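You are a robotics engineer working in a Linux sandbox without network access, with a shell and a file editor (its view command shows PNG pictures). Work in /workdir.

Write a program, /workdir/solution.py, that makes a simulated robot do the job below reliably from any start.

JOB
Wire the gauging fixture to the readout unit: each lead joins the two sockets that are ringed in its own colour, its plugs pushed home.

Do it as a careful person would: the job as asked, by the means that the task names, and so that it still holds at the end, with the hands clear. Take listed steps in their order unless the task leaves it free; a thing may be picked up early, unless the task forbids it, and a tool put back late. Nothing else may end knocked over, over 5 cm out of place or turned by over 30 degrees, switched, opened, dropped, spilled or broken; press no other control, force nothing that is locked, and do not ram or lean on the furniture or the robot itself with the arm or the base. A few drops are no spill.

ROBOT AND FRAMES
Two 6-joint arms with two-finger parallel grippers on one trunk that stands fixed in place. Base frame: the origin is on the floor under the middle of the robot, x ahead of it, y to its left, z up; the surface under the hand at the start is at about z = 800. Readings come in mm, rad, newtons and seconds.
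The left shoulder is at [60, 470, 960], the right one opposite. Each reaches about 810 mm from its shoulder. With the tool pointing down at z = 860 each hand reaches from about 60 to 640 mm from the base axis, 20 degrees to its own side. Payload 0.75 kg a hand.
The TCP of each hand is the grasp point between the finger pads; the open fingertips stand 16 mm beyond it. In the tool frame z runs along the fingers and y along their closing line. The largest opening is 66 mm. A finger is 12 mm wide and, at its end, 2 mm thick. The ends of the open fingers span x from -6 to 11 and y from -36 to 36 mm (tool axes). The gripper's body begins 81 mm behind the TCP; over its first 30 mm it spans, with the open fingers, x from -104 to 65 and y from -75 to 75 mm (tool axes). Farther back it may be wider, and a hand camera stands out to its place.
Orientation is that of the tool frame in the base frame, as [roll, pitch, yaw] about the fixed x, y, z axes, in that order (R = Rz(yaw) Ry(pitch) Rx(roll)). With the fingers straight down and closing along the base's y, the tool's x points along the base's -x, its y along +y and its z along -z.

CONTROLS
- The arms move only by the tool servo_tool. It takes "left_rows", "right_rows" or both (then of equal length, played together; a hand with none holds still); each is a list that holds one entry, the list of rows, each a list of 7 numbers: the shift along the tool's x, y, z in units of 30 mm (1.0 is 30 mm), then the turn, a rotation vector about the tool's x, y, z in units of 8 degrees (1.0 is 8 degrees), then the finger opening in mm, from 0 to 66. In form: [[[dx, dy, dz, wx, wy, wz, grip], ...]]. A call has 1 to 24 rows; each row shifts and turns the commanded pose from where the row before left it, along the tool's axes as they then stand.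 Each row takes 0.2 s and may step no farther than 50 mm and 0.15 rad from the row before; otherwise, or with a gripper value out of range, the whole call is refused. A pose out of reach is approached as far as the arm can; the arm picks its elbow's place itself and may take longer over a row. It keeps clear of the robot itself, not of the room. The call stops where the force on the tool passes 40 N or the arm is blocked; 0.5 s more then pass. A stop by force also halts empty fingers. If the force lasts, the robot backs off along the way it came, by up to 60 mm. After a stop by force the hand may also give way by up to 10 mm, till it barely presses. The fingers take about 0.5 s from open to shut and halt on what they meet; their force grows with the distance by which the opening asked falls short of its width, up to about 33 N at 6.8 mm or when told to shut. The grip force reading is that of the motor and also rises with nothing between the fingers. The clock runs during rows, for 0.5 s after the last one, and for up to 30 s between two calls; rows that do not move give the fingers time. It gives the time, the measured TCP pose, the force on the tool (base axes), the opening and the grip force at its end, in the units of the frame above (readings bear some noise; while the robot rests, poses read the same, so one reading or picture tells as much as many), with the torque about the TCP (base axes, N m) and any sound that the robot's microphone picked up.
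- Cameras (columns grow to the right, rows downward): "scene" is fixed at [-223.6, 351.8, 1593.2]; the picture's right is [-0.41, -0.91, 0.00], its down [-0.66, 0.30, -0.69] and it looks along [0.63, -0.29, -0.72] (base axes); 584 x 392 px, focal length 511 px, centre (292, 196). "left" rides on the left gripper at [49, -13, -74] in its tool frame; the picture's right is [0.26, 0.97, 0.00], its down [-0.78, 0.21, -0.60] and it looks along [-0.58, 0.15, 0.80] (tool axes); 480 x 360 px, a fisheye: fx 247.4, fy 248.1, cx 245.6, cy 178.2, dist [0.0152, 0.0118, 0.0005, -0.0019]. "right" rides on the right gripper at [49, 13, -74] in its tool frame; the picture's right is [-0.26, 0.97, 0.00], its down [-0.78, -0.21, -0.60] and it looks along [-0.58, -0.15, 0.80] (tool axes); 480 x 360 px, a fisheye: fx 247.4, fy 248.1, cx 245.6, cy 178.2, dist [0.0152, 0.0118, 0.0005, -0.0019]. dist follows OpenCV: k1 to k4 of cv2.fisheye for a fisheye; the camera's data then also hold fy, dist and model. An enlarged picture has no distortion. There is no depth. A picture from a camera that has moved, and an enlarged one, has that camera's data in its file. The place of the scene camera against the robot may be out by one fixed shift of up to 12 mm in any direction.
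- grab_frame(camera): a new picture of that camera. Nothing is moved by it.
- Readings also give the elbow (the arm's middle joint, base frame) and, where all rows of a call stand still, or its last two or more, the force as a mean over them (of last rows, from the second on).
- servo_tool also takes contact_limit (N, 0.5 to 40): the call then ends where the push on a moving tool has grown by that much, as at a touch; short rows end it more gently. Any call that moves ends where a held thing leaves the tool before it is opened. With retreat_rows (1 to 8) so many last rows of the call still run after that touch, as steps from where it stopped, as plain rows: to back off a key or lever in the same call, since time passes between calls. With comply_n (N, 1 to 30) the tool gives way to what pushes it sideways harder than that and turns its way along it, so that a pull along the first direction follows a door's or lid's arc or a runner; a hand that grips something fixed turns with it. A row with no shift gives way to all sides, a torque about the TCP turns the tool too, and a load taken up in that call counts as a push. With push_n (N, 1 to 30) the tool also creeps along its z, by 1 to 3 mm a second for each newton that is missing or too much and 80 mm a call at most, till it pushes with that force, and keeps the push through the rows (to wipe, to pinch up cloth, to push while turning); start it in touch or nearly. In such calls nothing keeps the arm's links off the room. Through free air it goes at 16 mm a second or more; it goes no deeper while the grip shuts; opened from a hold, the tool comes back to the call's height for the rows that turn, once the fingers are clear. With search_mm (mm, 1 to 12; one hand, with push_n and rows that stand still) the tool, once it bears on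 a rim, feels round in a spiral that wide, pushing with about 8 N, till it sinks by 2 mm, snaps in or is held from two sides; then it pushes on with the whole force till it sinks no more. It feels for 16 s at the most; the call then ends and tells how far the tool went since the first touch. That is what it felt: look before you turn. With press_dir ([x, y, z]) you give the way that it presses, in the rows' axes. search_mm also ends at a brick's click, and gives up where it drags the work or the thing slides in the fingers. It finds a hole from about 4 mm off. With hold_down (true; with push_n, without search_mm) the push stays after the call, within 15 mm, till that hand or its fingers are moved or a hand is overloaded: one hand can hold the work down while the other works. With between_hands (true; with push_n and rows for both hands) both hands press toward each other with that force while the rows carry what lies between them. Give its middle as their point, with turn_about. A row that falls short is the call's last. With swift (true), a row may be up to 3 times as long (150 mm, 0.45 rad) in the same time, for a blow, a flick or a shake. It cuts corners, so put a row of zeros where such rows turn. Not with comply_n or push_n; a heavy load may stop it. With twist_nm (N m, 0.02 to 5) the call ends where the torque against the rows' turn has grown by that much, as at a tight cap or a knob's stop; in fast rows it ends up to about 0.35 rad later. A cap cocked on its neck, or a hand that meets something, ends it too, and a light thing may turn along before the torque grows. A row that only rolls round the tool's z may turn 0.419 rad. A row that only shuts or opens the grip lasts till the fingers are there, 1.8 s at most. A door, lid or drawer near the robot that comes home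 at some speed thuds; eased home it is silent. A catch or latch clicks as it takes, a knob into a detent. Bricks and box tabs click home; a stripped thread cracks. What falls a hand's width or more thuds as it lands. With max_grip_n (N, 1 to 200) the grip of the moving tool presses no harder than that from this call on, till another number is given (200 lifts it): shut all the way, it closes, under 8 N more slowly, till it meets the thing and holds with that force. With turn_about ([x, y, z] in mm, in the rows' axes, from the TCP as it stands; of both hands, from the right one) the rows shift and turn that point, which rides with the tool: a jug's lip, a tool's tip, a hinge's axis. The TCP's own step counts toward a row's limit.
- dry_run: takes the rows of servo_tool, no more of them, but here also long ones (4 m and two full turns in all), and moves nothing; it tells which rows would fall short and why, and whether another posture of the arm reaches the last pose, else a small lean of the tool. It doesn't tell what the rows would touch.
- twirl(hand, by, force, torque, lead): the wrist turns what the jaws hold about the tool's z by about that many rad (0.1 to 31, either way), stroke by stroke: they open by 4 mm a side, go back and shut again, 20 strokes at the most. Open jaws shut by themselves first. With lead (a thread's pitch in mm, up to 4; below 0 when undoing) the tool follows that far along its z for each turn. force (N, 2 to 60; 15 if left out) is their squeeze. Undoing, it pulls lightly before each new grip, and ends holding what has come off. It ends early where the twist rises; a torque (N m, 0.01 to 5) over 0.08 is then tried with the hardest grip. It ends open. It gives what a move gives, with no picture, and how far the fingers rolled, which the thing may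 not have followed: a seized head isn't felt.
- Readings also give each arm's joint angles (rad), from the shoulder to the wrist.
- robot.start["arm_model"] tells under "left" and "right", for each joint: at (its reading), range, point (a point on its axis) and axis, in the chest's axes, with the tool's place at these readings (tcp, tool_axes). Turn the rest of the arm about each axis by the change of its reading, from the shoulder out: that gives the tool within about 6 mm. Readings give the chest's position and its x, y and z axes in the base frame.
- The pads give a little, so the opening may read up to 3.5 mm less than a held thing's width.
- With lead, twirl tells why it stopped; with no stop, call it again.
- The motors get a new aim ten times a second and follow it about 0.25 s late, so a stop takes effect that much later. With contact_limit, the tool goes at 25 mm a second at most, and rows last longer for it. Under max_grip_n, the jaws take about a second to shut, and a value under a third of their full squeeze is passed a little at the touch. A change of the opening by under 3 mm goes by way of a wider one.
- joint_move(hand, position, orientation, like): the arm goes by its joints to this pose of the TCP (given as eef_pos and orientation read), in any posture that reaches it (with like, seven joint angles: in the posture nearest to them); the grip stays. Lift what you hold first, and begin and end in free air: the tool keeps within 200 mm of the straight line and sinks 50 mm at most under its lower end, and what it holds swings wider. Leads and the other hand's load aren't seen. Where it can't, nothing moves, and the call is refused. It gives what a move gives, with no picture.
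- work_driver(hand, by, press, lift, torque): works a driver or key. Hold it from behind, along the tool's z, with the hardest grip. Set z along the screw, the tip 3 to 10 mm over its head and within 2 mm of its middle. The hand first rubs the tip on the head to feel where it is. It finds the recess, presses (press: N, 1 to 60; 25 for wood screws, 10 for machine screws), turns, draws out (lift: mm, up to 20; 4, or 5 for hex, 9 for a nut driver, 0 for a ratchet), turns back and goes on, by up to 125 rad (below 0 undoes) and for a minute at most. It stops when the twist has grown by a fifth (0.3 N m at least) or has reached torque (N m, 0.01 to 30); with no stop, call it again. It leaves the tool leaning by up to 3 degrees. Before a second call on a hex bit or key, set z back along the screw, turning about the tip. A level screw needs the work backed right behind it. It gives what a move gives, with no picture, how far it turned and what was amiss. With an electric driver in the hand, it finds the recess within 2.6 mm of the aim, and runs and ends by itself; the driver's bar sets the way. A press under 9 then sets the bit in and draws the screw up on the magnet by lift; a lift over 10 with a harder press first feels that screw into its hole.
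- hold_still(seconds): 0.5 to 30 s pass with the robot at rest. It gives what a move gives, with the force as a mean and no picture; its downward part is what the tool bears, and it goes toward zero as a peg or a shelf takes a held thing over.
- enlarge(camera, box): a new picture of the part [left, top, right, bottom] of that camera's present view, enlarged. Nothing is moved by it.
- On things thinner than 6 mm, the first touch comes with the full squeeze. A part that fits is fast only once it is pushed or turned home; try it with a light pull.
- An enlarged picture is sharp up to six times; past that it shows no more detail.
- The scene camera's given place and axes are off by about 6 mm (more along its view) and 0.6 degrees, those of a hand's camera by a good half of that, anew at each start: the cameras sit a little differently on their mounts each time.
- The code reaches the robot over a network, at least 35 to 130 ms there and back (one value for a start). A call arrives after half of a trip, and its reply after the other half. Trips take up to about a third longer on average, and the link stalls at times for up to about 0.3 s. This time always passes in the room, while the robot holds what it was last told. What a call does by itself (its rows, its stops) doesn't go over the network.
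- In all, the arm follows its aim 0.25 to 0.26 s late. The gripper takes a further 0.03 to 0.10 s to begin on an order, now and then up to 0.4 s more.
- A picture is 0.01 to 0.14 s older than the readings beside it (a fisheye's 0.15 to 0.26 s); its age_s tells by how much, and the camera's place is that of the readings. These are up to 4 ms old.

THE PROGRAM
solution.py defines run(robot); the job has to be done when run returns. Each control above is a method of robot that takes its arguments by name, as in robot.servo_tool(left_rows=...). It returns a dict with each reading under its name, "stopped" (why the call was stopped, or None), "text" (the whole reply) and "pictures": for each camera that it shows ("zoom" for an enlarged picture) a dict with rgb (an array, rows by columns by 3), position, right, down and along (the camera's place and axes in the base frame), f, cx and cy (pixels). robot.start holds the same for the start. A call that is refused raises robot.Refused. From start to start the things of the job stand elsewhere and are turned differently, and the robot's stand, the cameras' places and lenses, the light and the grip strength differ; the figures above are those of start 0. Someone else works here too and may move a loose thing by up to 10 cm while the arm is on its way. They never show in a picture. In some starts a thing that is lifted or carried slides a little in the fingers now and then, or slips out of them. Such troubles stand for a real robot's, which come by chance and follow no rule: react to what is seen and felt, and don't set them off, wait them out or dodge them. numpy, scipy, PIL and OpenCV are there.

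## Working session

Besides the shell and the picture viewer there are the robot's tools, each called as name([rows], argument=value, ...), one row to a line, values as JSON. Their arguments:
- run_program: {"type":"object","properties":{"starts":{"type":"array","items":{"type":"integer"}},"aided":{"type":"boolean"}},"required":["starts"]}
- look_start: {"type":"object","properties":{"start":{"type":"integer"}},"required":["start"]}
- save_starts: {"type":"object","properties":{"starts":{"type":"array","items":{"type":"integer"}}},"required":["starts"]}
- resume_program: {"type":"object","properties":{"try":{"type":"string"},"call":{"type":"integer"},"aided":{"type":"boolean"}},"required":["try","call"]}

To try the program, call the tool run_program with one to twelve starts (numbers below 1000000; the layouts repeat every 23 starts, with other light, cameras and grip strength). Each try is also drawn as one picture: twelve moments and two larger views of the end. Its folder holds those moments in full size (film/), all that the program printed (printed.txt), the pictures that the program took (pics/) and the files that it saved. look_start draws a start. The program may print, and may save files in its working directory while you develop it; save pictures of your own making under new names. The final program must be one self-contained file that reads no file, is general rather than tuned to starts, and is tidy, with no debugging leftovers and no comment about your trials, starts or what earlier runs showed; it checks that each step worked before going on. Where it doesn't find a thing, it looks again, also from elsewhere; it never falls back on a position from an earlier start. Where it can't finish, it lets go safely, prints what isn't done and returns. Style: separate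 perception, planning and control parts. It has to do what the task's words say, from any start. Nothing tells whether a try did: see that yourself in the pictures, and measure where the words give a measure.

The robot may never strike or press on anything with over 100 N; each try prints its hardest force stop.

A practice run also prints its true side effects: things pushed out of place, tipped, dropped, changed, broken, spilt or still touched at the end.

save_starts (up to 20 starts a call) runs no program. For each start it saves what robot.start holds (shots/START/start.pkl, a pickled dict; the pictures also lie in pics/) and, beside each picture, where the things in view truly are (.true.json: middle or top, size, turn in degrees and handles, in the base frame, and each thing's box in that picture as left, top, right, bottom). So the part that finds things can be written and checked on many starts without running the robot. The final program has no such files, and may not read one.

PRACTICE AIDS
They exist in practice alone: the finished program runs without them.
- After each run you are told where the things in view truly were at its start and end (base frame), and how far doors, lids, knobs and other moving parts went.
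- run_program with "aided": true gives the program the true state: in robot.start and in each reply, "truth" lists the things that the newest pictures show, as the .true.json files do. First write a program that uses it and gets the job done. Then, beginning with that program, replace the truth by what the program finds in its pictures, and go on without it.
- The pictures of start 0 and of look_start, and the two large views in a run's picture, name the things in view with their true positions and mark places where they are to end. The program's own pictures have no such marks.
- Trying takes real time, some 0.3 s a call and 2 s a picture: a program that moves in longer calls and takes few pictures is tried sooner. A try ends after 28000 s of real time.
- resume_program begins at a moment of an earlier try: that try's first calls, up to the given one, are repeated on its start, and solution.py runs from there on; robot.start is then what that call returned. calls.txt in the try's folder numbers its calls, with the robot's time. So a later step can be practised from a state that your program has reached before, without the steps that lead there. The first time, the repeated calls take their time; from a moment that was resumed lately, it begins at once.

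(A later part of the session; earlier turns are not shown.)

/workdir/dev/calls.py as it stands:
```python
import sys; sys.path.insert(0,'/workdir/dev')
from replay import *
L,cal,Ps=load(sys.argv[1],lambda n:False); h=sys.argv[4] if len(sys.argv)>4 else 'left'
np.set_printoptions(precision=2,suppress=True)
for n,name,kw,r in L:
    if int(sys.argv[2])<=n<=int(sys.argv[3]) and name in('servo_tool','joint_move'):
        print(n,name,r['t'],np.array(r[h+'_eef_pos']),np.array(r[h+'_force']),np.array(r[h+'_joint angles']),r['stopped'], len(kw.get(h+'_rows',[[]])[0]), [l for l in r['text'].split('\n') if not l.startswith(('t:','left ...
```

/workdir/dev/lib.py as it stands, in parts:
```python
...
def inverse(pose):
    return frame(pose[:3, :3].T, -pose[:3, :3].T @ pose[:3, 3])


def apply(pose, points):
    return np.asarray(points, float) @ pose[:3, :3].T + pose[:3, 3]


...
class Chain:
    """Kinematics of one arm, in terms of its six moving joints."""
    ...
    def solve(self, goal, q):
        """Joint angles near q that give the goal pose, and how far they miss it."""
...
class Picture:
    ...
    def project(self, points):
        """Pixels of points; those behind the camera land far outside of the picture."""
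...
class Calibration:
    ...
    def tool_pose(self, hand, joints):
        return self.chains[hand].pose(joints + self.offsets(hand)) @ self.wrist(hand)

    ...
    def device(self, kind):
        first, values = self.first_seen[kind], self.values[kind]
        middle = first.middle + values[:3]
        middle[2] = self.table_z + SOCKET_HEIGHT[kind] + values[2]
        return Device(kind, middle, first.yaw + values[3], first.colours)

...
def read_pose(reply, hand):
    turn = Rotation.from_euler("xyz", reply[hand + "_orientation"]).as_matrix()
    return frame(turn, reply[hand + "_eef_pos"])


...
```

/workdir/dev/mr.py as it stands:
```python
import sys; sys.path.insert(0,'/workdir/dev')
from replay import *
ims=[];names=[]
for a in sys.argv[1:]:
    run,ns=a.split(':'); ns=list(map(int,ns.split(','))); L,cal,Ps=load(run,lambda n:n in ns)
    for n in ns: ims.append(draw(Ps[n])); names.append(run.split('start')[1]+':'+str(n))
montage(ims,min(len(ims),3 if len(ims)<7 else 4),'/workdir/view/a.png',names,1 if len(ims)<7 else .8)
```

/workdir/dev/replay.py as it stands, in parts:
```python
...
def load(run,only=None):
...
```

```bash
cd /workdir; cut -c1-230 runs/023_start73/my.txt | grep -v -E "settle|find_held|fit ->|withstands" | head -130
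```

```text
 21  46.4 learn -> True 
 21  46.4 survey fixture -> None <fixture [524.5 247.5 866.7] -0.004>[ 0.   0.1  0.2  2.2 -0.   0.7  2.5 -0.8 -8.2 -0.   0.2 -0.1  0.5 -1.5 -0.8 -0.2 -0.1 -0.1]799.71
 41  95.0 learn -> True 
 41  95.0 survey readout -> None <readout [505.2 -31.1 830.2] -0.024>[-0.1  0.4 -0.4 -4.9  0.1 -5.1 -0.3  0.2  1.9 -0.1 -0.   0.1  0.8 -0.6  0.1 -0.1 -0.2 -0.7]800.53
 41  95.0 cross_check fixture -> None [<fixture [524.6 247.5 867.4] -0.005> <readout [505.2 -31.1 830.2] -0.024>][ 0.   0.   0.2  2.2 -0.   0.7][-0.1  0.4 -0.4 -4.9  0.1 -5.1]
 52 129.0 learn -> True 
 52 129.0 cross_check readout -> None [<fixture [527.7 252.8 867.6] 0.007> <readout [491.3 -17.6 829.6] 0.008>][-0.7 -0.1  0.3  2.2 -0.2  0.6][ 1.7  0.4 -0.4 -4.9  0.1 -5.1]
 56 144.7 note_plugs -> [<g [ 356.9 -141.9  807. ] h-90 p1 s0.97> <b [ 418.9 -163.2  807. ] h-93 p1 s0.89>] 
 59 152.7 note_plugs -> [<g [ 357.2 -141.2  806.5] h-90 p-0 s0.69> <b [ 419.1 -162.6  806.5] h-92 p-1 s0.67> <y [ 364.  -218.4  807.6] h-97 p3 s0.57>] 
 62 160.8 note_plugs -> [<y [ 363.  -217.5  806.5] h-100 p-1 s0.90>] 
 62 160.8 close_in <y [ 364.  -218.4  807.6] h-97 p3 s0.57> readout 21.00 -> [<y [ 363.  -217.5  806.5] h-100 p-1 s0.90> <G r o21 lean30 roll0>] 
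 68 168.5 take -> <y [18.5 -0.  22.5] h-1 p31 s0.90> 11.6
 70 173.4 line_up -> <I <y [18.1  0.3 21.5] h0 p29 s0.94> d[ 0.  -0.3  0.1] side[0.0, 0.0, 1.0]> 
 74 179.2 enter -> True [-0.4  1.3  7.1]  w11.6
 75 181.2    ! servo_tool  snap
 75 181.2 push -> True [-0.6  1.1 -0.1] snap w11.6
 78 185.0 connect readout yellow -> None 
 80 189.3 note_plugs -> [<b [ 418.8 -163.3  806. ] h-93 p-0 s0.98>] 
 80 189.3 close_in <b [ 419.1 -162.6  806.5] h-92 p-1 s0.67> readout 21.00 -> [<b [ 418.8 -163.3  806. ] h-93 p-0 s0.98> <G r o21 lean22 roll0>] 
 85 195.8 take -> <b [18.6  0.9 19.7] h-0 p22 s0.98> 11.6
 87 200.4 line_up -> <I <b [18.2  0.2 19.8] h1 p23 s0.98> d[ 0.  -0.2 -0.3] side[0.0, 0.0, 1.0]> 
 90 205.2 enter -> True [-0.6  0.1  7.4]  w11.6
 91 207.4    ! servo_tool  snap
 91 207.4 push -> True [-0.5  0.   0.6] snap w11.6
 94 211.3 connect readout blue -> None 
 96 215.5 note_plugs -> [<g [ 357.3 -142.   806.9] h-91 p1 s1.00>] 
 99 223.8 note_plugs -> [<g [ 356.7 -141.   806.6] h-92 p-0 s0.74>] 
102 231.9 note_plugs -> [<g [ 356.7 -141.8  806.8] h-90 p0 s0.79>] 
105 240.6 note_plugs -> [<g [ 356.6 -140.5  806.7] h-92 p-1 s0.70>] 
108 249.0 note_plugs -> [<g [ 356.6 -141.5  806.8] h-89 p-0 s0.72>] 
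111 257.6 note_plugs -> [<g [ 357.1 -142.5  806.9] h-89 p1 s0.93>] 
114 268.3 note_plugs -> [] 
117 275.9 note_plugs -> [] 
120 287.6 note_plugs -> [<y [369.2 280.8 806.5] h142 p-1 s0.67> <g [361.4 383.6 806.7] h88 p-0 s0.64> <b [413.1 352.4 806.6] h86 p-1 s0.62>] 
122 290.9 note_plugs -> [<y [369.5 280.9 806.7] h143 p-0 s0.80> <g [360.6 383.2 806.7] h93 p-0 s0.69> <b [414.  352.7 806.9] h85 p0 s0.69> <r [474.8 454.8 806.8] h81 p-0 s0.62>] 
124 294.0 note_plugs -> [<b [414.5 352.5 807.2] h84 p1 s0.95> <g [361.5 383.  806.7] h91 p0 s0.80>] 
126 297.9 note_plugs -> [<b [411.2 352.5 806.9] h89 p0 s0.56>] 
128 302.7 note_plugs -> [<g [362.9 383.3 806.7] h89 p0 s0.95> <r [474.4 455.1 807.3] h83 p1 s0.82>] 
132 318.4 note_plugs -> [<y [369.3 279.9 807.2] h142 p1 s0.64>] 
136 332.4 note_plugs -> [<b [414.8 351.7 807.4] h83 p1 s0.97> <g [361.2 382.2 806.8] h90 p1 s0.82> <y [370.7 281.4 806.7] h140 p-0 s0.75> <r [474.  454.3 807. ] h84 p0 s0.64>] 
136 332.4 plan_haul -> [[337.8 129.2 802.3] <G l o21 lean6 roll0> [[0.7 0.3 1.4 0.  1.4 2.2] [0.6 0.4 1.8 0.1 0.9 2.1]]] 
138 336.6 plan_haul -> [[345.1 134.2 802.3] <G l o21 lean6 roll0> [[0.7 0.2 1.4 0.  1.4 2.2] [0.6 0.4 1.9 0.1 0.9 2. ]]] 
142 342.4 pinch <G l o21 lean6 roll0> -> None 1.7 [348.5 132.6 803.4]
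148 357.3 note_plugs -> [<b [415.2 352.  806.3] h85 p-2 s0.70> <g [362.7 386.7 806.5] h87 p-1 s0.67> <r [399.2 137.2 807.2] h18 p1 s0.62> <y [371.8 309.9 806.8] h-175 p0 s0.61> <r [467.4 431.7 807. ] h84 p0 s0.61>] 
148 357.3 haul_in readout red None -> None 
152 374.4 note_plugs -> [<r [399.8 137.9 809.8] h19 p7 s0.90>] 
152 374.4 close_in <r [399.2 137.2 807.2] h18 p1 s0.62> readout 21.00 -> [<r [399.8 137.9 809.8] h19 p7 s0.90> <G r o21 lean38 roll-6>] 
156 380.2 take -> <r [16.8  1.8 22.4] h-0 p31 s0.90> 11.4
158 383.7 line_up -> <I <r [18.   0.1 20.9] h0 p31 s0.98> d[ 0.  -0.3 -0.4] side[0.0, 0.0, 1.0]> 
162 389.1 enter -> True [-0.8  0.7  7.4]  w11.4
163 390.9    ! servo_tool  snap
163 390.9 push -> True [-0.9  0.5  1.1] snap w11.4
166 394.6 connect readout red -> None 
168 399.3 note_plugs -> [<g [ 357.9 -137.6  804.9] h-88 p-2 s0.93>] 
168 399.3 close_in <g [ 357.1 -142.5  806.9] h-89 p1 s0.93> readout 21.00 -> [<g [ 357.9 -137.6  804.9] h-88 p-2 s0.93> <G r o21 lean30 roll0>] 
173 405.8 take -> <g [15.5  0.3 23.1] h0 p32 s0.93> 11.2
176 412.2 line_up -> <I <g [16.5 -0.  22.1] h-0 p30 s0.92> d[-0.   0.1 -0.7] side[0.0, 0.0, 1.0]> 
181 420.3 enter -> True [-0.6 -0.1  6.1]  w11.2
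182 422.3    ! servo_tool  snap
182 422.3 push -> True [-0.6  0.2  0.6] snap w11.2
185 426.1 connect readout green -> None 
189 439.8 note_plugs -> [<y [372.7 310.4 805.9] h176 p-4 s0.90> <r [460.5 377.1 807.1] h75 p-0 s0.89> <b [418.2 351.6 807. ] h84 p0 s0.85> <g [362.6 366.9 806.9] h88 p-0 s0.84>] 
189 439.8 close_in <b [415.2 352.  806.3] h85 p-2 s0.70> fixture 21.00 -> [<b [418.2 351.6 807. ] h84 p0 s0.85> <G l o17 lean30 roll0>] 
193 445.6 take -> <b [18.4 -0.3 20. ] h-0 p30 s0.85> 11.6
195 450.9 line_up -> <I <b [18.3  0.4 20. ] h1 p28 s0.82> d[-0.4 -1.5  0. ] side[-0.59, 0.8, 0.0]> 
197 454.3 enter -> True [-0.8  0.7  5.4]  w11.6
198 456.1    ! servo_tool  snap
198 456.1 push -> True [-0.6  0.7  0.4] snap w11.6
201 459.9 connect fixture blue -> None 
204 467.0 note_plugs -> [<g [362.4 367.3 807.2] h89 p0 s0.89>] 
204 467.0 close_in <g [362.6 366.9 806.9] h88 p-0 s0.84> fixture 21.00 -> [<g [362.4 367.3 807.2] h89 p0 s0.89> <G l o21 lean30 roll0>] 
209 473.5 take -> <g [17.7  0.3 19.8] h-0 p30 s0.89> 11.6
212 479.9 line_up -> <I <g [17.7  0.  20.5] h-0 p29 s0.98> d[-0.3 -1.2  0. ] side[-0.41, 0.91, 0.0]> 
216 485.3 enter -> True [-1.6  0.9  5.8]  w11.6
217 487.1    ! servo_tool  snap
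217 487.1 push -> True [-1.4  0.9  0.1] snap w11.6
220 490.9 connect fixture green -> None 
223 498.0 note_plugs -> [] 
224 498.0 note_plugs -> [] 
224 498.0 close_in <y [372.7 310.4 805.9] h176 p-4 s0.90> fixture 21.00 -> [None None] 
226 502.7 note_plugs -> [<r [463.1 377.8 807.1] h77 p0 s0.80> <y [520.9  85.8 806.9] h-64 p0 s0.49>] 
229 513.0 note_plugs -> [] 
230 513.0 note_plugs -> [] 
230 513.0 close_in <y [520.9  85.8 806.9] h-64 p0 s0.49> fixture 21.00 -> [None None] 
232 518.6 note_plugs -> [<r [460.4 378.8 807. ] h77 p0 s0.66>] 
235 526.4 note_plugs -> [<r [461.2 378.8 807.1] h76 p-0 s0.97>] 
237 532.0 note_plugs -> [] 
240 540.3 note_plugs -> [<r [461.7 379.5 806.7] h76 p-1 s0.91>] 
242 545.7 note_plugs -> [] 
245 555.6 note_plugs -> [] 
248 563.2 note_plugs -> [<r [460.  378.6 806.7] h78 p-0 s0.67>] 
253 581.7 note_plugs -> [] 
256 589.8 note_plugs -> [] 
259 599.1 note_plugs -> [<r [459.  379.1 806.9] h80 p0 s0.62>] 
262 612.0 note_plugs -> [] 
264 615.0 note_plugs -> [] 
266 618.4 note_plugs -> [] 
266 618.4 plan_haul -> [[478.5 231.5 802.3] <G l o21 lean29 roll-12> [[0.6 0.1 1.8 0.4 0.8 1.9] [0.7 0.4 1.9 0.7 0.4 1.6]]] 
269 631.0 plan_haul -> [[479.8 219.5 802.3] <G l o18 lean6 roll6> [[ 0.8  0.5  1.2 -0.2  1.5 -0.7] [ 0.9  0.7  1.3 -0.2  1.2 -0.6]]] 
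273 644.8 plan_haul -> [[475.8 214.5 802.3] <G l o21 lean6 roll6> [[ 0.9  0.5  1.2 -0.2  1.4 -0.7] [ 0.9  0.7  1.3 -0.2  1.2 -0.6]]] 
277 651.6 pinch SETBACK the fingers closed to 0.0 mm, which is not a cable
277 651.6 haul_in SETBACK the fingers closed to 0.0 mm, which is not a cable
281 659.2 note_plugs -> [<r [451.2 383.4 807.3] h99 p1 s0.89> <y [447.6 163.  806.6] h56 p-1 s0.50>] 
283 664.2 note_plugs -> [] 
284 664.2 note_plugs -> [] 
284 664.2 close_in <y [447.6 163.  806.6] h56 p-1 s0.50> fixture 21.00 -> [None None] 
288 678.4 note_plugs -> [<r [449.7 383.4 807.2] h101 p1 s0.72>] 
291 686.0 note_plugs -> [<r [451.8 383.8 806.8] h98 p-1 s0.95>] 
293 691.7 note_plugs -> [] 
296 699.5 note_plugs -> [<r [452.2 384.3 806.7] h98 p-1 s0.86>] 
298 704.6 note_plugs -> [] 
301 713.9 note_plugs -> [] 
304 721.7 note_plugs -> [<r [449.3 382.3 806.6] h103 p-1 s0.69>] 
309 739.8 note_plugs -> [] 
312 748.2 note_plugs -> [<r [453.  383.5 806.8] h97 p-0 s0.79>] 
315 757.4 note_plugs -> [<r [449.3 384.2 807. ] h100 p0 s0.62>] 
318 770.0 note_plugs -> [] 
320 772.8 note_plugs -> [] 
322 776.2 note_plugs -> [] 
322 776.2 plan_haul -> [[480.3 233.8 802.3] <G l o21 lean36 roll18> [[ 1.   0.7  0.9 -0.6  1.9 -0.6] [ 1.   1.   0.8 -0.6  1.8 -0.4]]] 
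327 791.3 plan_haul SETBACK the yellow cable was not seen within reach
327 791.3 haul_in SETBACK the yellow cable was not seen within reach
329 795.1 note_plugs -> [<r [451.  383.5 807.3] h99 p1 s0.87>] 
332 803.2 note_plugs -> [<r [450.5 383.3 807. ] h99 p0 s0.67>] 
335 810.7 note_plugs -> [<r [451.7 383.7 806.9] h98 p-1 s0.97>] 
337 816.3 note_plugs -> [] 
340 824.2 note_plugs -> [<r [452.1 384.  806.6] h98 p-2 s0.90>] 
342 829.4 note_plugs -> [<r [427.1 128.2 806.8] h-124 p0 s0.43>] 
345 838.4 note_plugs -> [] 
348 846.2 note_plugs -> [<r [449.5 382.2 806.6] h102 p-1 s0.64>] 
```

```bash
cd /workdir; export OMP_NUM_THREADS=1; python dev/mr.py 023_start73:148,189,204,224,226,230,232,237,269 2>&1 | tail -3; ls runs/023_start73 runs/023_start73/film
```

```text
runs/023_start73:
cal.pkl
calls.txt
film
film.png
log.pkl
my.txt
pics
printed.txt
solution.py

runs/023_start73/film:
00_0s.png
01_40s.png
02_103s.png
03_153s.png
04_222s.png
05_325s.png
06_509s.png
07_714s.png
08_889s.png
09_1043s.png
10_1287s.png
11_1505s.png
```

View /workdir/view/a.png

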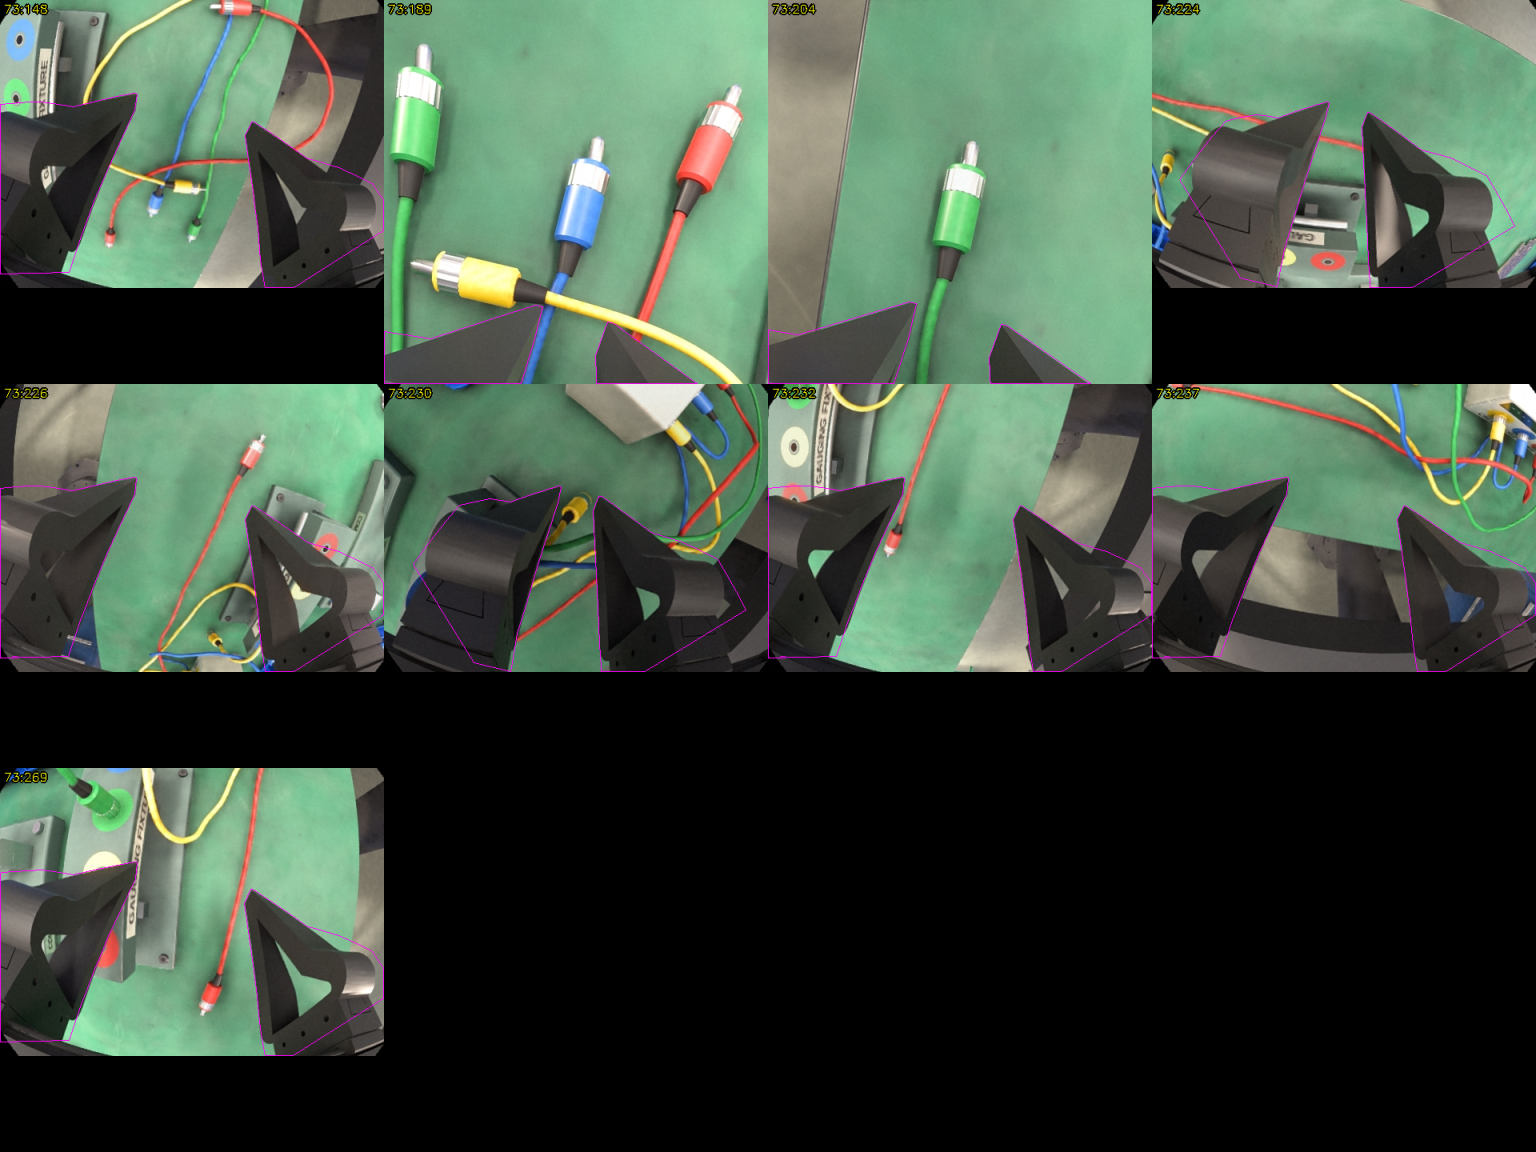

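```bash
cd /workdir; export OMP_NUM_THREADS=1; cut -c1-200 runs/023_start50/my.txt | grep -v -E "find_held|fit ->|withstands" | awk '$1>=236 && $1<=300'; python dev/calls.py 023_start50 262 272 left | cut -c1-260
```

```text
238 553.3 note_plugs -> [<g [363.8 364.1 807. ] h88 p-0 s0.90>] 
238 553.3 close_in <g [363.8 364.1 807.3] h88 p-0 s0.87> fixture 21.00 -> [<g [363.8 364.1 807. ] h88 p-0 s0.90> <G l o21 lean30 roll0>] 
240 556.3 settle -> 0.71 [-0.   1.  -0.6]
242 559.2 take -> <g [17.2  0.1 20.2] h0 p31 s0.90> 11.5
245 565.6 line_up -> <I <g [16.   0.1 20.2] h-0 p28 s0.98> d[ 0.5 -0.   0. ] side[-0.41, 0.91, 0.0]> 
246 567.0 settle -> 0.67 [-0.5  0.4  0.7]
247 568.7 enter -> True [-0.5  0.5  6.2]  w11.5
248 570.7    ! servo_tool  snap
248 570.7 push -> True [-0.5  0.6  0.1] snap w11.5
251 574.6 connect fixture green -> None 
254 582.0 note_plugs -> [] 
255 582.0 note_plugs -> [<r [470.8 314.5 807.8] h83 p1 s0.92>] 
255 582.0 close_in <y [370.4 305.9 807.1] h171 p-1 s0.67> fixture 21.00 -> [None None] 
257 586.9 note_plugs -> [] 
260 594.7 note_plugs -> [] 
263 602.5 note_plugs -> [<r [471.1 315.2 807.1] h83 p-1 s0.88> <y [463.3 213.  807.1] h-100 p-1 s0.66>] 
266 613.2 note_plugs -> [<y [464.3 213.4 807.3] h-98 p1 s0.90>] 
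266 613.2 close_in <y [463.3 213.  807.1] h-100 p-1 s0.66> fixture 21.00 -> [<y [464.3 213.4 807.3] h-98 p1 s0.90> <G l o21 lean30 roll-0>] 
268 616.4    ! servo_tool stopped in row 3 (left hand): the force on the tool passed its limit at 46 N (the readings are from after the stop); the commanded pose is now the measured one 
268 616.4 take SETBACK the fingers did not get beside the plug
273 622.6 note_plugs -> [] 
274 622.6 note_plugs -> [<r [471.6 314.6 807.7] h82 p1 s0.93> <y [464.8 213.2 806.6] h-98 p-1 s0.75>] 
274 622.6 close_in <y [464.3 213.4 807.3] h-98 p1 s0.90> fixture 21.00 -> [<y [464.8 213.2 806.6] h-98 p-1 s0.75> <G l o21 lean30 roll0>] 
275 625.3    ! servo_tool stopped in row 4 (left hand): the force on the tool passed its limit at 50 N (the readings are from after the stop); the commanded pose is now the measured one 
275 625.3 take SETBACK something is in the way of the fingers
278 629.0 note_plugs -> [<y [465.1 213.3 807.4] h-97 p1 s0.87>] 
278 629.0 close_in <y [464.8 213.2 806.6] h-98 p-1 s0.75> fixture 17.00 -> [<y [465.1 213.3 807.4] h-97 p1 s0.87> <G l o17 lean30 roll-0>] 
282 634.0 settle -> 2.75 [ 0.7 -4.1  2.2]
284 636.9 take -> <y [13.8  0.8 20.8] h-0 p30 s0.87> 11.5
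287 646.9 line_up -> <I <y [14.2  0.1 21.8] h-0 p29 s0.94> d[ 0.9 -0.3  0. ] side[-0.41, 0.91, 0.0]> 
289 649.3 settle -> 0.90 [-0.4 -0.6 -1.6]
290 651.0 enter -> True [-0.5 -0.3  5.6]  w11.5
291 652.6    ! servo_tool  snap
291 652.6 push -> True [-0.6 -0.1  0.4] snap w11.5
294 656.3 connect fixture yellow -> None 
297 664.0 note_plugs -> [<r [471.6 313.8 807. ] h81 p-1 s0.93>] 
297 664.0 close_in <r [471.6 314.6 807.7] h82 p1 s0.93> fixture 21.00 -> [<r [471.6 313.8 807. ] h81 p-1 s0.93> <G l o21 lean37 roll12>] 
300 668.1 settle -> 0.79 [ 0.5 -0.5  0.7]
262 servo_tool 602.5 [410.5 411.4 895.9] [ 3.6 -2.3 -3.3] [ 0.32  0.17  0.    1.95 -0.32  1.11 -1.13] None 6 ["left joints allow a turn about the tool's z of: [1.92, -4.189]"]
264 servo_tool 608.8 [428.4 327.9 895.5] [-6.3  0.3  1.6] [0.23 0.27 0.   1.8  0.31 1.13 0.24] None 24 ["left joints allow a turn about the tool's z of: [3.316, -2.793]"]
265 servo_tool 613.2 [468.6 285.  850.2] [ 0.6 -1.1  2.4] [0.15 0.47 0.   1.78 0.79 0.99 0.99] None 19 ["left joints allow a turn about the tool's z of: [4.014, -1.92]"]
267 servo_tool 615.1 [469.  251.9 830.9] [-24.7  13.2  16.1] [0.29 0.53 0.   1.69 0.61 0.95 1.34] None 4 ["left joints allow a turn about the tool's z of: [4.363, -1.571]"]
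268 servo_tool 616.4 [468.2 252.1 831.4] [-3.3  1.4  5.1] [0.29 0.53 0.   1.69 0.61 0.95 1.34] stopped in row 3 (left hand): the force on the tool passed its limit at 46 N (the readings are from after the stop); the commanded pose is now the measured one 3 ["l
269 servo_tool 617.6 [467.6 252.1 831.7] [-7.   4.1  4.9] [0.29 0.53 0.   1.69 0.61 0.96 1.35] None 3 ["left joints allow a turn about the tool's z of: [4.363, -1.571]", 'stops so far: 1, the hardest at 46 N']
270 servo_tool 618.8 [471.4 266.5 866.2] [-0.7 -1.2 -3.9] [0.26 0.46 0.   1.67 0.57 1.04 1.39] None 3 ["left joints allow a turn about the tool's z of: [4.363, -1.571]", 'stops so far: 1, the hardest at 46 N']
271 servo_tool 621.8 [470.5 281.3 857.2] [-0.3 -0.1  2.5] [0.22 0.47 0.   1.69 0.57 1.03 1.31] None 11 ["left joints allow a turn about the tool's z of: [4.363, -1.745]", 'stops so far: 1, the hardest at 46 N']
272 joint_move 622.6 [469.2 280.8 852.2] [-6.6  2.3  2. ] [0.22 0.48 0.   1.69 0.58 1.03 1.3 ] None 0 ['stops so far: 1, the hardest at 46 N']
```

```bash
cd /workdir; cat > solution.py <<'EOF'
def run(robot):
    robot.grab_frame(camera="left")
    robot.grab_frame(camera="right")
    robot.grab_frame(camera="scene")
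    robot.enlarge(camera="scene", box=[150,80,350,230])
EOF
sed -n 265,270p runs/023_start50/calls.txt | cut -c1-150
```

```text
265 613.2 s servo_tool
266 613.3 s enlarge
267 615.1 s servo_tool
268 616.4 s servo_tool
269 617.6 s servo_tool
270 618.8 s servo_tool
```

resume_program(try="023_start50", call=267)

```text
start 50: the program ran to its end; ended at 616 s after 4 calls; force stops 0; side effects: none; picture: runs/024_start50/film.png
truly, at the start (base frame, mm): green lead middle [363.0, 123.0, 802.0]; green plug middle [362.0, 372.0, 806.0], turned -1.0 degrees; green plug middle [356.0, -125.0, 806.0], turned 179.0 degrees; red lead middle [398.0, 226.0, 797.0]; red plug middle [474.0, 444.0, 807.0], turned -8.0 degrees; red plug middle [296.0, 93.0, 701.0], turned 136.0 degrees; blue lead middle [409.0, 97.0, 802.0]; blue plug middle [408.0, 342.0, 806.0], turned -6.0 degrees; blue plug middle [419.0, -147.0, 806.0], turned 177.0 degrees; yellow lead middle [403.0, 37.0, 805.0]; yellow plug middle [383.0, 269.0, 807.0], turned 15.0 degrees; yellow plug middle [364.0, -202.0, 806.0], turned 170.0 degrees; drill bush middle [434.0, -240.0, 815.0], turned -90.0 degrees; thumb nut middle [373.0, -280.0, 807.0], turned -90.0 degrees; drill bush middle [470.0, -240.0, 815.0], turned -90.0 degrees; drill bush middle [434.0, -276.0, 815.0], turned -90.0 degrees
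truly, at the end (base frame, mm): green lead middle [443.0, 81.0, 865.0]; green plug middle [528.0, 235.0, 881.0], turned -72.0 degrees; green plug middle [477.0, -75.0, 830.0], turned 87.0 degrees; red lead middle [466.0, 83.0, 828.0]; red plug middle [470.0, 303.0, 807.0], turned 173.0 degrees; red plug middle [477.0, -34.0, 830.0], turned 87.0 degrees; blue lead middle [458.0, 101.0, 843.0]; blue plug middle [528.0, 195.0, 881.0], turned -140.0 degrees; blue plug middle [478.0, 5.0, 830.0], turned -91.0 degrees; yellow lead middle [459.0, 171.0, 815.0]; yellow plug middle [466.0, 228.0, 807.0], turned 173.0 degrees; dial plunger middle [675.0, 320.0, 874.0], slid to -0.0 (shut 0.0, open 8.0); dial arm middle [688.0, 316.0, 925.0], turned to -0.0 degrees (shut 0.0, open 100.0); shaft blank middle [374.0, -480.0, 819.0], turned 90.0 degrees; bush plate middle [438.0, -480.0, 806.0], turned -88.0 degrees; 8 mm GO ring gauge middle [635.0, 515.0, 805.0], turned -103.0 degrees
truly, parts that move: dial arm turns from 0 (shut) to 100 (open) degrees: -0 at the start, -0 to -0 on the way, -0 at the end; right bench drawer slides from 0 (shut) to 340 (open) mm: 0 at the start, 0 to 0 on the way, 0 at the end; dial plunger slides from 0 (shut) to 8 (open) mm: -0 at the start, -0 to -0 on the way, -0 at the end
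```

```bash
cd /workdir; ls runs/024_start50/pics | tail; python - <<'EOF'
import cv2,glob,numpy as np
fs=sorted(glob.glob('runs/024_start50/pics/*.png'))[-4:]
ims=[cv2.resize(cv2.imread(f),(640,480)) for f in fs]
cv2.imwrite('view/a.png',np.vstack([np.hstack(ims[:2]),np.hstack(ims[2:])]))
EOF
```

```text
312_left.json
312_left.png
313_right.json
313_right.png
314_scene.json
314_scene.png
315_zoom.json
315_zoom.png
```

View /workdir/view/a.png

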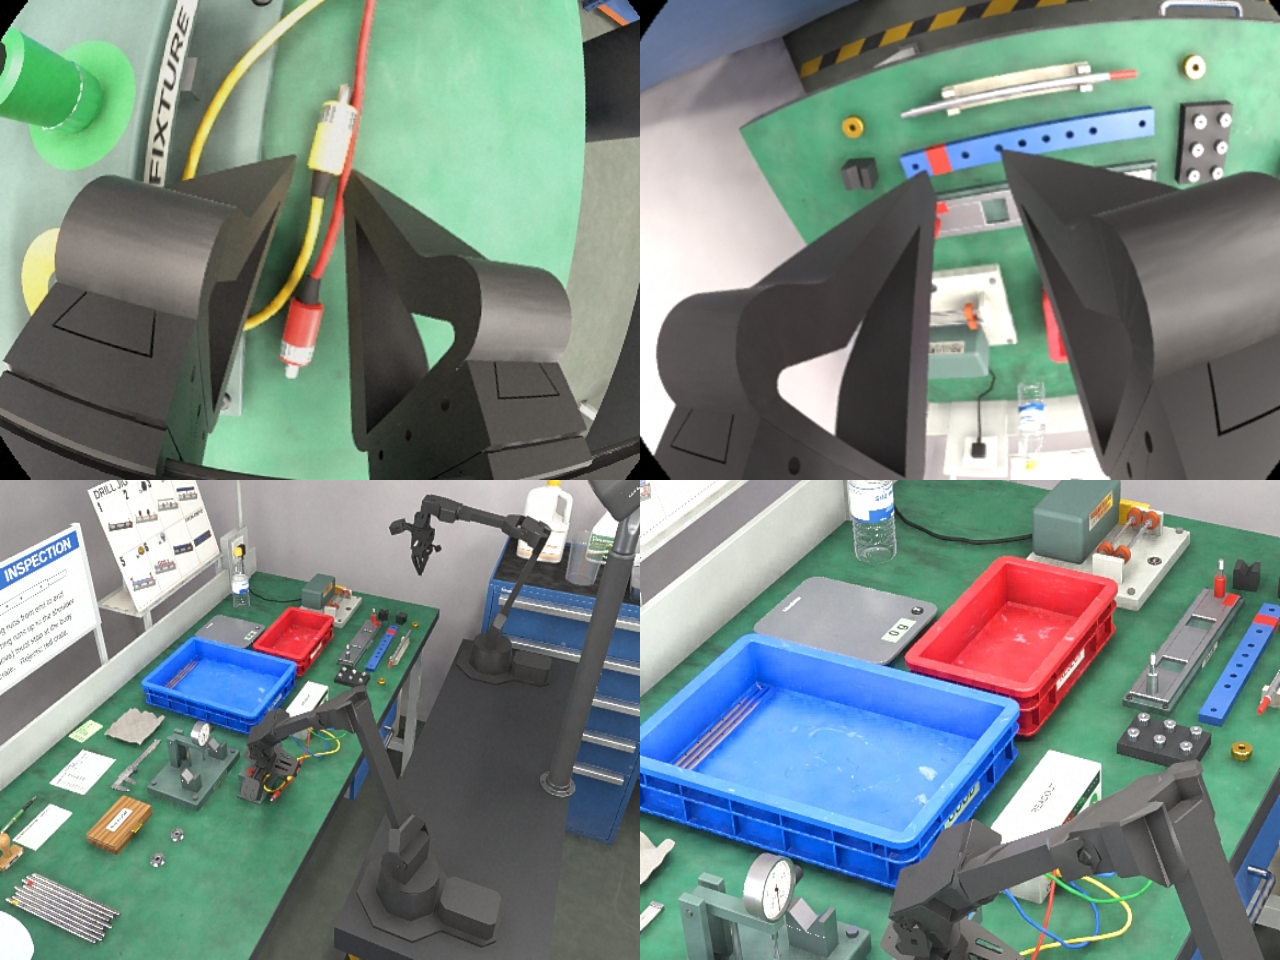

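```bash
cd /workdir; export OMP_NUM_THREADS=1; cat > /tmp/t.py <<'EOF'
import sys; sys.path.insert(0,'/workdir/dev')
from replay import *
L,cal,Ps=load('023_start50',lambda n:False)
np.set_printoptions(precision=2,suppress=True)
fx=cal.device('fixture'); print(fx)
ch=cal.chains['left']
for n,name,kw,r in L:
    if n in (265,267,268,269,275,279,280,281,282,283) and 'left_force' in r:
        q=ch.solve(read_pose(r,'left'),np.array(r['left_joint angles'])[Chain.JOINTS])[0]
        T=cal.tool_pose('left',q); F=np.array(r['left_force']); M=np.array(r['left_ft_torque'])*1e3
        R=T[:3,:3]
        p=np.cross(F,M)/(F@F)
        print(n,T[:3,3],'F',F,'M',M,'tool F',R.T@F,'closest',R.T@p, r['left_width'])
        # fixture top front edge in tool frame
        e=[fx.middle+np.array([-16,y,0]) for y in (0,20,40,60,82)]
        if n in(267,275,282): print(apply(inverse(T),e))
EOF
python /tmp/t.py; cat shots/0/*left*.true.json 2>/dev/null | head -5; ls shots | head -30
```

```text
Device(kind='fixture', middle=array([527.91, 253.49, 868.2 ]), yaw=np.float64(0.0007378910197276267), colours=('blue', 'green', 'yellow', 'red'))
265 [471.21 285.53 854.16] F [ 0.6 -1.1  2.4] M [ 30.  90. -10.] tool F [ 2.2  -1.02 -1.2 ] closest [  4.69  27.93 -15.3 ] 20.9
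267 [470.51 251.72 834.38] F [-24.7  13.2  16.1] M [  250. -1530.  1380.] tool F [ -1.23  26.11 -18.98] closest [-18.55 -36.66 -49.23] 18.0
[[ 11.78 -40.64 -32.72]
 [ -5.47 -38.54 -42.62]
 [-22.72 -36.44 -52.52]
 [-39.97 -34.34 -62.42]
 [-58.95 -32.03 -73.31]]
268 [469.72 251.89 834.9 ] F [-3.3  1.4  5.1] M [ 330. -790.  610.] tool F [ 1.63  3.5  -4.89] closest [ -65.11 -114.   -103.19] 18.4
269 [469.1  251.87 835.19] F [-7.   4.1  4.9] M [ 100. -780.  620.] tool F [-0.5   7.48 -5.8 ] closest [-24.32 -63.8  -80.07] 19.8
275 [472.62 265.58 847.88] F [-1.6  0.9 -1.3] M [ 30. -30.  70.] tool F [-1.28  1.67  0.79] closest [-10.72  -2.97 -11.14] 18.4
[[ 17.05 -40.08 -14.35]
 [ -0.12 -37.77 -24.34]
 [-17.29 -35.46 -34.34]
 [-34.46 -33.15 -44.33]
 [-53.35 -30.61 -55.33]]
279 [469.   238.56 826.91] F [-9.7  4.6  3.8] M [  20. -300.  200.] tool F [-0.94 10.27 -4.82] closest [ -4.22 -13.4  -27.73] 16.6
280 [468.93 234.74 819.07] F [-2.4  1.   6.5] M [ 160. -140.  120.] tool F [ 2.71  2.5  -5.95] closest [-23.86 -17.1  -18.09] 16.9
281 [468.88 234.88 818.78] F [-1.1 -0.4  6. ] M [210. -70.  10.] tool F [ 3.53  1.   -4.89] closest [-28.14  -6.34 -21.61] 16.9
282 [468.96 235.32 818.61] F [ 2.2 -1.4  6.2] M [  70.   10. -120.] tool F [ 4.15 -2.37 -4.73] closest [-11.99  -0.38 -10.33] 17.3
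[[  5.53 -40.38 -54.52]
 [-11.46 -37.86 -64.77]
 [-28.44 -35.34 -75.03]
 [-45.43 -32.82 -85.28]
 [-64.11 -30.05 -96.56]]
283 [468.75 235.6  818.11] F [-2.8  0.2  5.4] M [-130.  -20.  -10.] tool F [ 2.91  2.81 -4.55] closest [17.59 -5.32  7.98] 11.5
0
1
10
11
12
13
14
15
16
17
18
19
2
20
21
22
3
4
5
6
7
8
9
```

```bash
cd /workdir; export OMP_NUM_THREADS=1; cut -c1-200 runs/023_start73/my.txt | grep -v -E "find_held|fit ->|withstands|note_plugs" | awk '$1>=340'; python dev/calls.py 023_start73 539 542 left | cut -c1-200;  python dev/calls.py 023_start73 539 542 right | cut -c1-200
```

```text
366 901.1 plan_haul SETBACK the yellow cable was not seen within reach
366 901.1 haul_in SETBACK the yellow cable was not seen within reach
372 919.7 close_in <y [449.8 164.8 806.7] h57 p-0 s0.43> fixture 25.00 -> [None None] 
410 1035.5 plan_haul SETBACK the yellow cable was not seen within reach
410 1035.5 haul_in SETBACK the yellow cable was not seen within reach
410 1035.5 connect fixture yellow -> None 
414 1048.7 close_in <r [449.2 383.5 806.8] h100 p-0 s0.62> fixture 21.00 -> [<r [451.6 382.7 806.9] h98 p-0 s0.92> <G l o21 lean30 roll0>] 
416 1051.4 settle -> 0.67 [-0.3  1.4  0.3]
418 1054.3 take -> <r [16.5  0.4 19.9] h-0 p31 s0.92> 11.4
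420 1059.7 line_up -> <I <r [17.3  0.  20.3] h0 p29 s0.98> d[-1.1  1.2  0. ] side[-0.41, 0.91, 0.0]> 
421 1061.1 settle -> 0.56 [-0.4 -0.3 -0.8]
422 1062.5 enter -> True [-1.  -0.3  5.8]  w11.4
423 1064.6    ! servo_tool  snap
423 1064.6 push -> True [-0.8 -0.4 -0. ] snap w11.4
426 1068.0 connect fixture red -> None 
429 1076.4    socketed blue gap 1.0 score 0.72
429 1076.4    socketed green gap 1.1 score 0.64
429 1076.4    socketed red gap 1.1 score 0.77
429 1076.4    socketed yellow gap 0.0 score 0.21
431 1081.4    socketed yellow gap -0.5 score 0.16
433 1086.9    socketed yellow gap -0.4 score 0.16
433 1086.9 inspect fixture -> None [('fixture', 'yellow')]
437 1100.5    socketed blue gap 0.3 score 0.89
437 1100.5    socketed green gap 0.7 score 0.90
437 1100.5    socketed red gap 0.5 score 0.92
437 1100.5    socketed yellow gap 0.2 score 0.87
437 1100.5 inspect readout -> None [('fixture', 'yellow')]
479 1231.8 plan_haul -> [[482.7 233.6 802.3] <G l o21 lean21 roll18> [[ 1.   0.5  1.2 -0.5  1.6 -0.5] [ 1.   0.8  1.2 -0.5  1.4 -0.4]]] 
484 1247.8 plan_haul -> [[478.9 207.9 802.3] <G l o21 lean22 roll-0> [[ 0.9  0.7  0.8 -0.3  1.9 -0.7] [ 0.9  1.   0.8 -0.3  1.7 -0.6]]] 
486 1251.7 plan_haul SETBACK the yellow cable was not seen within reach
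486 1251.7 haul_in SETBACK the yellow cable was not seen within reach
528 1382.2 plan_haul -> [[483.4 232.7 802.3] <G l o18 lean21 roll18> [[ 1.   0.5  1.2 -0.5  1.6 -0.5] [ 1.   0.8  1.2 -0.5  1.4 -0.4]]] 
533 1398.0 plan_haul -> [[469.3 191.  802.3] <G l o21 lean6 roll6> [[ 0.9  0.5  1.2 -0.2  1.4 -0.7] [ 0.9  0.7  1.2 -0.2  1.2 -0.6]]] 
537 1405.7 pinch <G l o21 lean6 roll6> -> None 3.0 [467.8 190.2 801.5]
541 1417.4    ! servo_tool  pop
545 1425.3 haul_in fixture yellow None -> None 
Traceback (most recent call last):
  File "solution.py", line 1923, in run
    try: job.run()
         ~~~~~~~^^
  File "solution.py", line 1854, in run
    self.attempt(self.wire)
    ~~~~~~~~~~~~^^^^^^^^^^^
  File "solution.py", line 1834, in attempt
    step(*arguments)
    ~~~~^^^^^^^^^^^^
  File "solution.py", line 1847, in wire
    self.connect(kind, colour)
    ~~~~~~~~~~~~^^^^^^^^^^^^^^
  File "solution.py", line 1886, in g
    try: r=f(*a,**k)
           ~^^^^^^^^
  File "solution.py", line 1781, in connect
    arm, held = self.pull_out(kind, colour) or self.pick(kind, colour, opening)
                                               ~~~~~~~~~^^^^^^^^^^^^^^^^^^^^^^^
  File "solution.py", line 1650, in pick
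    for hint in self.search(kind, colour):
                ~~~~~~~~~~~^^^^^^^^^^^^^^
  File "solution.py", line 1613, in search
    self.look_down(*view)
    ~~~~~~~~~~~~~~^^^^^^^
  File "solution.py", line 1599, in look_down
    arm.travel(joints, MAX_OPENING, margin=20)
    ~~~~~~~~~~^^^^^^^^^^^^^^^^^^^^^^^^^^^^^^^^
  File "solution.py", line 1351, in travel
    stopped = self.follow(self.rig.planner.route(self.hand, self.joints, goal, room, margin), step)
  File "solution.py", line 1323, in follow
    stopped = self.play(commands, step, **options)
  File "solution.py", line 1304, in play
    stopped = self.rig.call("servo_tool", **{self.hand + "_rows": [part.tolist()]}, **options)
  File "solution.py", line 1902, in call
    if self.reply['t']>CAP: raise RuntimeError('practice cap')
                            ^^^^^^^^^^^^^^^^^^^^^^^^^^^^^^^^^^
RuntimeError: practice cap
567 1505.1 cpu 151
539 servo_tool 1412.5 [440.  151.8 944.1] [7.9 9.9 0.3] [ 0.79  0.53  0.    1.21 -0.23  1.43 -0.69] None 3 ["left joints allow a turn about the tool's z of: [2.269, -3.665]"]
540 joint_move 1413.3 [438.9 152.  941.3] [ 8.3  9.6 -0.6] [ 0.79  0.53  0.    1.22 -0.23  1.42 -0.69] None 0 []
541 servo_tool 1417.4 [405.3  81.3 841.1] [ 0.6 -0.9  2.4] [ 0.91  0.71  0.    1.23 -0.19  1.21 -0.62] None 17 ["left joints allow a turn about the tool's z of: [2.443, -3.665]", 'heard: pop']
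542 servo_tool 1418.8 [405.1  82.8 838.5] [-2.5  3.5  1.1] [ 0.91  0.72  0.    1.23 -0.2   1.22 -0.62] None 3 ["left joints allow a turn about the tool's z of: [2.443, -3.665]"]
539 servo_tool 1412.5 [ 335.9 -499.1 1087.7] [ 0.7  0.5 -1.1] [-0.1  -0.29  0.    1.79 -0.    1.61 -0.01] None 0 ["left joints allow a turn about the tool's z of: [2.269, -3.665]"]
540 joint_move 1413.3 [ 335.9 -499.2 1087.7] [2.  1.1 0.1] [-0.1  -0.29  0.    1.79 -0.    1.61 -0.01] None 0 []
541 servo_tool 1417.4 [ 335.9 -499.2 1088.1] [0.8 0.1 0.1] [-0.1  -0.29  0.    1.79 -0.    1.61 -0.01] None 0 ["left joints allow a turn about the tool's z of: [2.443, -3.665]", 'heard: pop']
542 servo_tool 1418.8 [ 335.9 -499.2 1088.1] [ 0.6  1.  -0.9] [-0.1  -0.29  0.    1.79 -0.    1.61 -0.01] None 0 ["left joints allow a turn about the tool's z of: [2.443, -3.665]"]
```

```bash
cd /workdir; export OMP_NUM_THREADS=1; cat > /tmp/t.py <<'EOF'
import sys; sys.path.insert(0,'/workdir/dev')
from replay import *
import lib
L,cal,Ps=load('023_start73',lambda n:n in(224,226,230,232))
ims=[]
for n in (224,226):
    P=Ps[n]; im=cv2.resize(P.rgb[:,:,::-1],None,fx=1.6,fy=1.6); T=cal.tool_pose('left',P.joints)
    w={224:21,226:66}[n]
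    for side in(-1,1):
        for z,xs,ys,c in [(-20,(-15,15),(3.5,17.7),(0,0,255)),(-35,(-20,24),(5,20),(0,255,255)),(-50,(-26,31),(7,21),(255,255,0)),(-50,(-26,31),(7,30),(255,0,255)),(-66,(-26,31),(7,30),(255,255,255))]:
            pts=np.array([[xs[0],ys[0],z],[xs[1],ys[0],z],[xs[1],ys[1],z],[xs[0],ys[1],z],[xs[0],ys[0],z]],float); pts[:,1]=(pts[:,1]+w/2)*side
            line=np.concatenate([np.linspace(a,b,10) for a,b in zip(pts,pts[1:])])
            cv2.polylines(im,[(np.clip(P.project(apply(T,line)),-999,2000)*1.6).astype(np.int32)],False,c,1)
    ims.append(im)
cv2.imwrite('view/a.png',np.hstack(ims))
EOF
python /tmp/t.py
```

```text
(no output)
```

View /workdir/view/a.png

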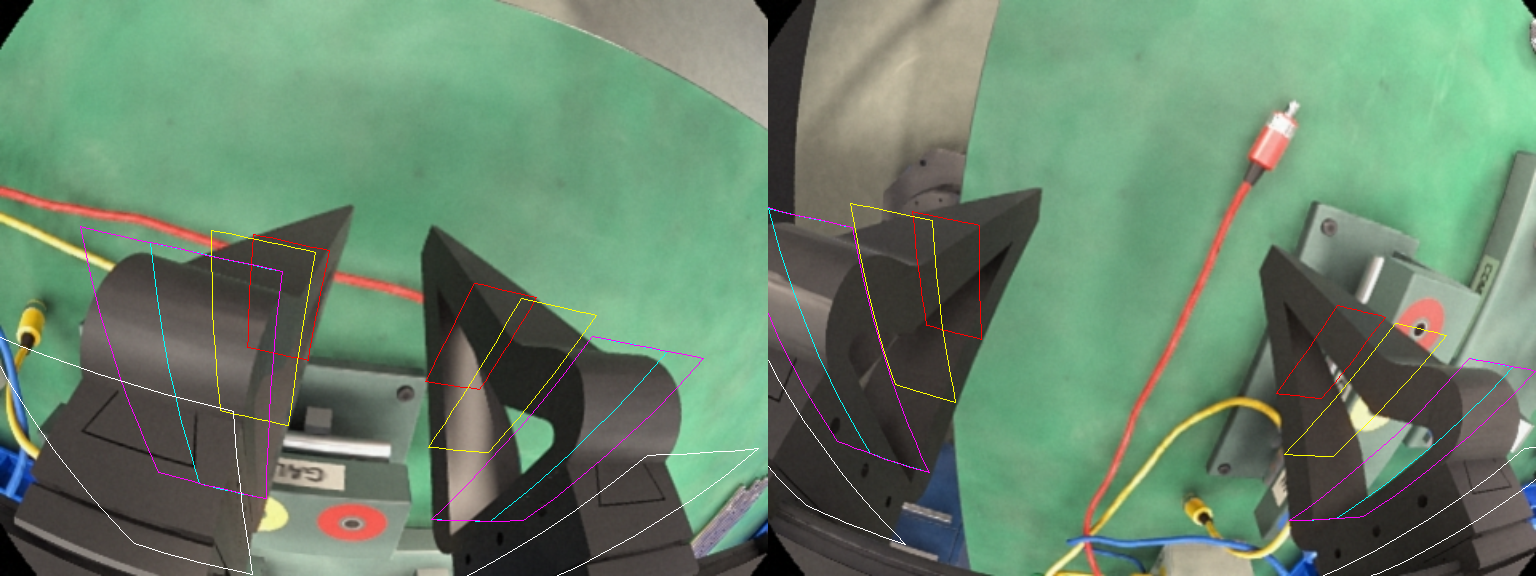

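```bash
cd /workdir; export OMP_NUM_THREADS=1; ls shots/4 shots/4/pics; cat > /tmp/t.py <<'EOF'
import json,glob,numpy as np
for s in range(23):
    T={}
    for f in glob.glob(f'/workdir/shots/{s}/**/*.true.json',recursive=True):
        d=json.load(open(f)); d=d if isinstance(d,list) else d.get('things',d)
        for t in d:
            if 'plug' in t['name'] or 'lead' in t['name']: T[(t['name'],tuple(np.round(t['middle']).astype(int)))]=t
    out=[]
    for c in('red','yellow','green','blue'):
        p=sorted([k[1] for k in T if k[0]==c+' plug'],key=lambda v:v[1]); m=[k[1] for k in T if k[0]==c+' lead']
        out.append((p[-1][0] if p else 0,c[0]+' '+' '.join(f'{v[0]},{v[1]}' for v in p[:1]+m+p[1:])))
    print(s,' | '.join(o[1] for o in sorted(out)))
EOF
python /tmp/t.py
```

```text
shots/4:
pics
start.pkl

shots/4/pics:
000_left.json
000_left.png
000_left.true.json
000_right.json
000_right.png
000_right.true.json
000_scene.json
000_scene.png
000_scene.true.jsonTraceback (most recent call last):
  File "/tmp/t.py", line 7, in <module>
    if 'plug' in t['name'] or 'lead' in t['name']: T[(t['name'],tuple(np.round(t['middle']).astype(int)))]=t
                                                                               ~^^^^^^^^^^
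KeyError: 'middle'
```

```bash
cd /workdir; export OMP_NUM_THREADS=1; python -c "
import json
d=json.load(open('shots/4/pics/000_scene.true.json')); print(type(d)); 
d=d if isinstance(d,list) else d['things']
print([t for t in d if 'red' in t['name']])"
```

```text
<class 'dict'>
[{'name': 'red lead', 'centre': [398.0, 226.0, 797.0], 'corners': [[471.0, 423.0, 807.0], [471.0, 423.0, 807.0], [297.0, 96.0, 722.0], [297.0, 96.0, 722.0]], 'top_z': 814.0, 'box': [238, 90, 338, 214]}, {'name': 'red plug', 'centre': [474.0, 444.0, 807.0], 'size': [13.0, 13.0, 46.0], 'yaw': -8.0, 'tilt': 90, 'foot_top_z': [799.0, 814.0], 'box': [335, 79, 342, 91]}, {'name': 'red plug', 'centre': [296.0, 93.0, 701.0], 'size': [13.0, 13.0, 46.0], 'yaw': 136.0, 'tilt': 8, 'foot_top_z': [678.0, 725.0], 'box': [236, 214, 242, 231]}]
```

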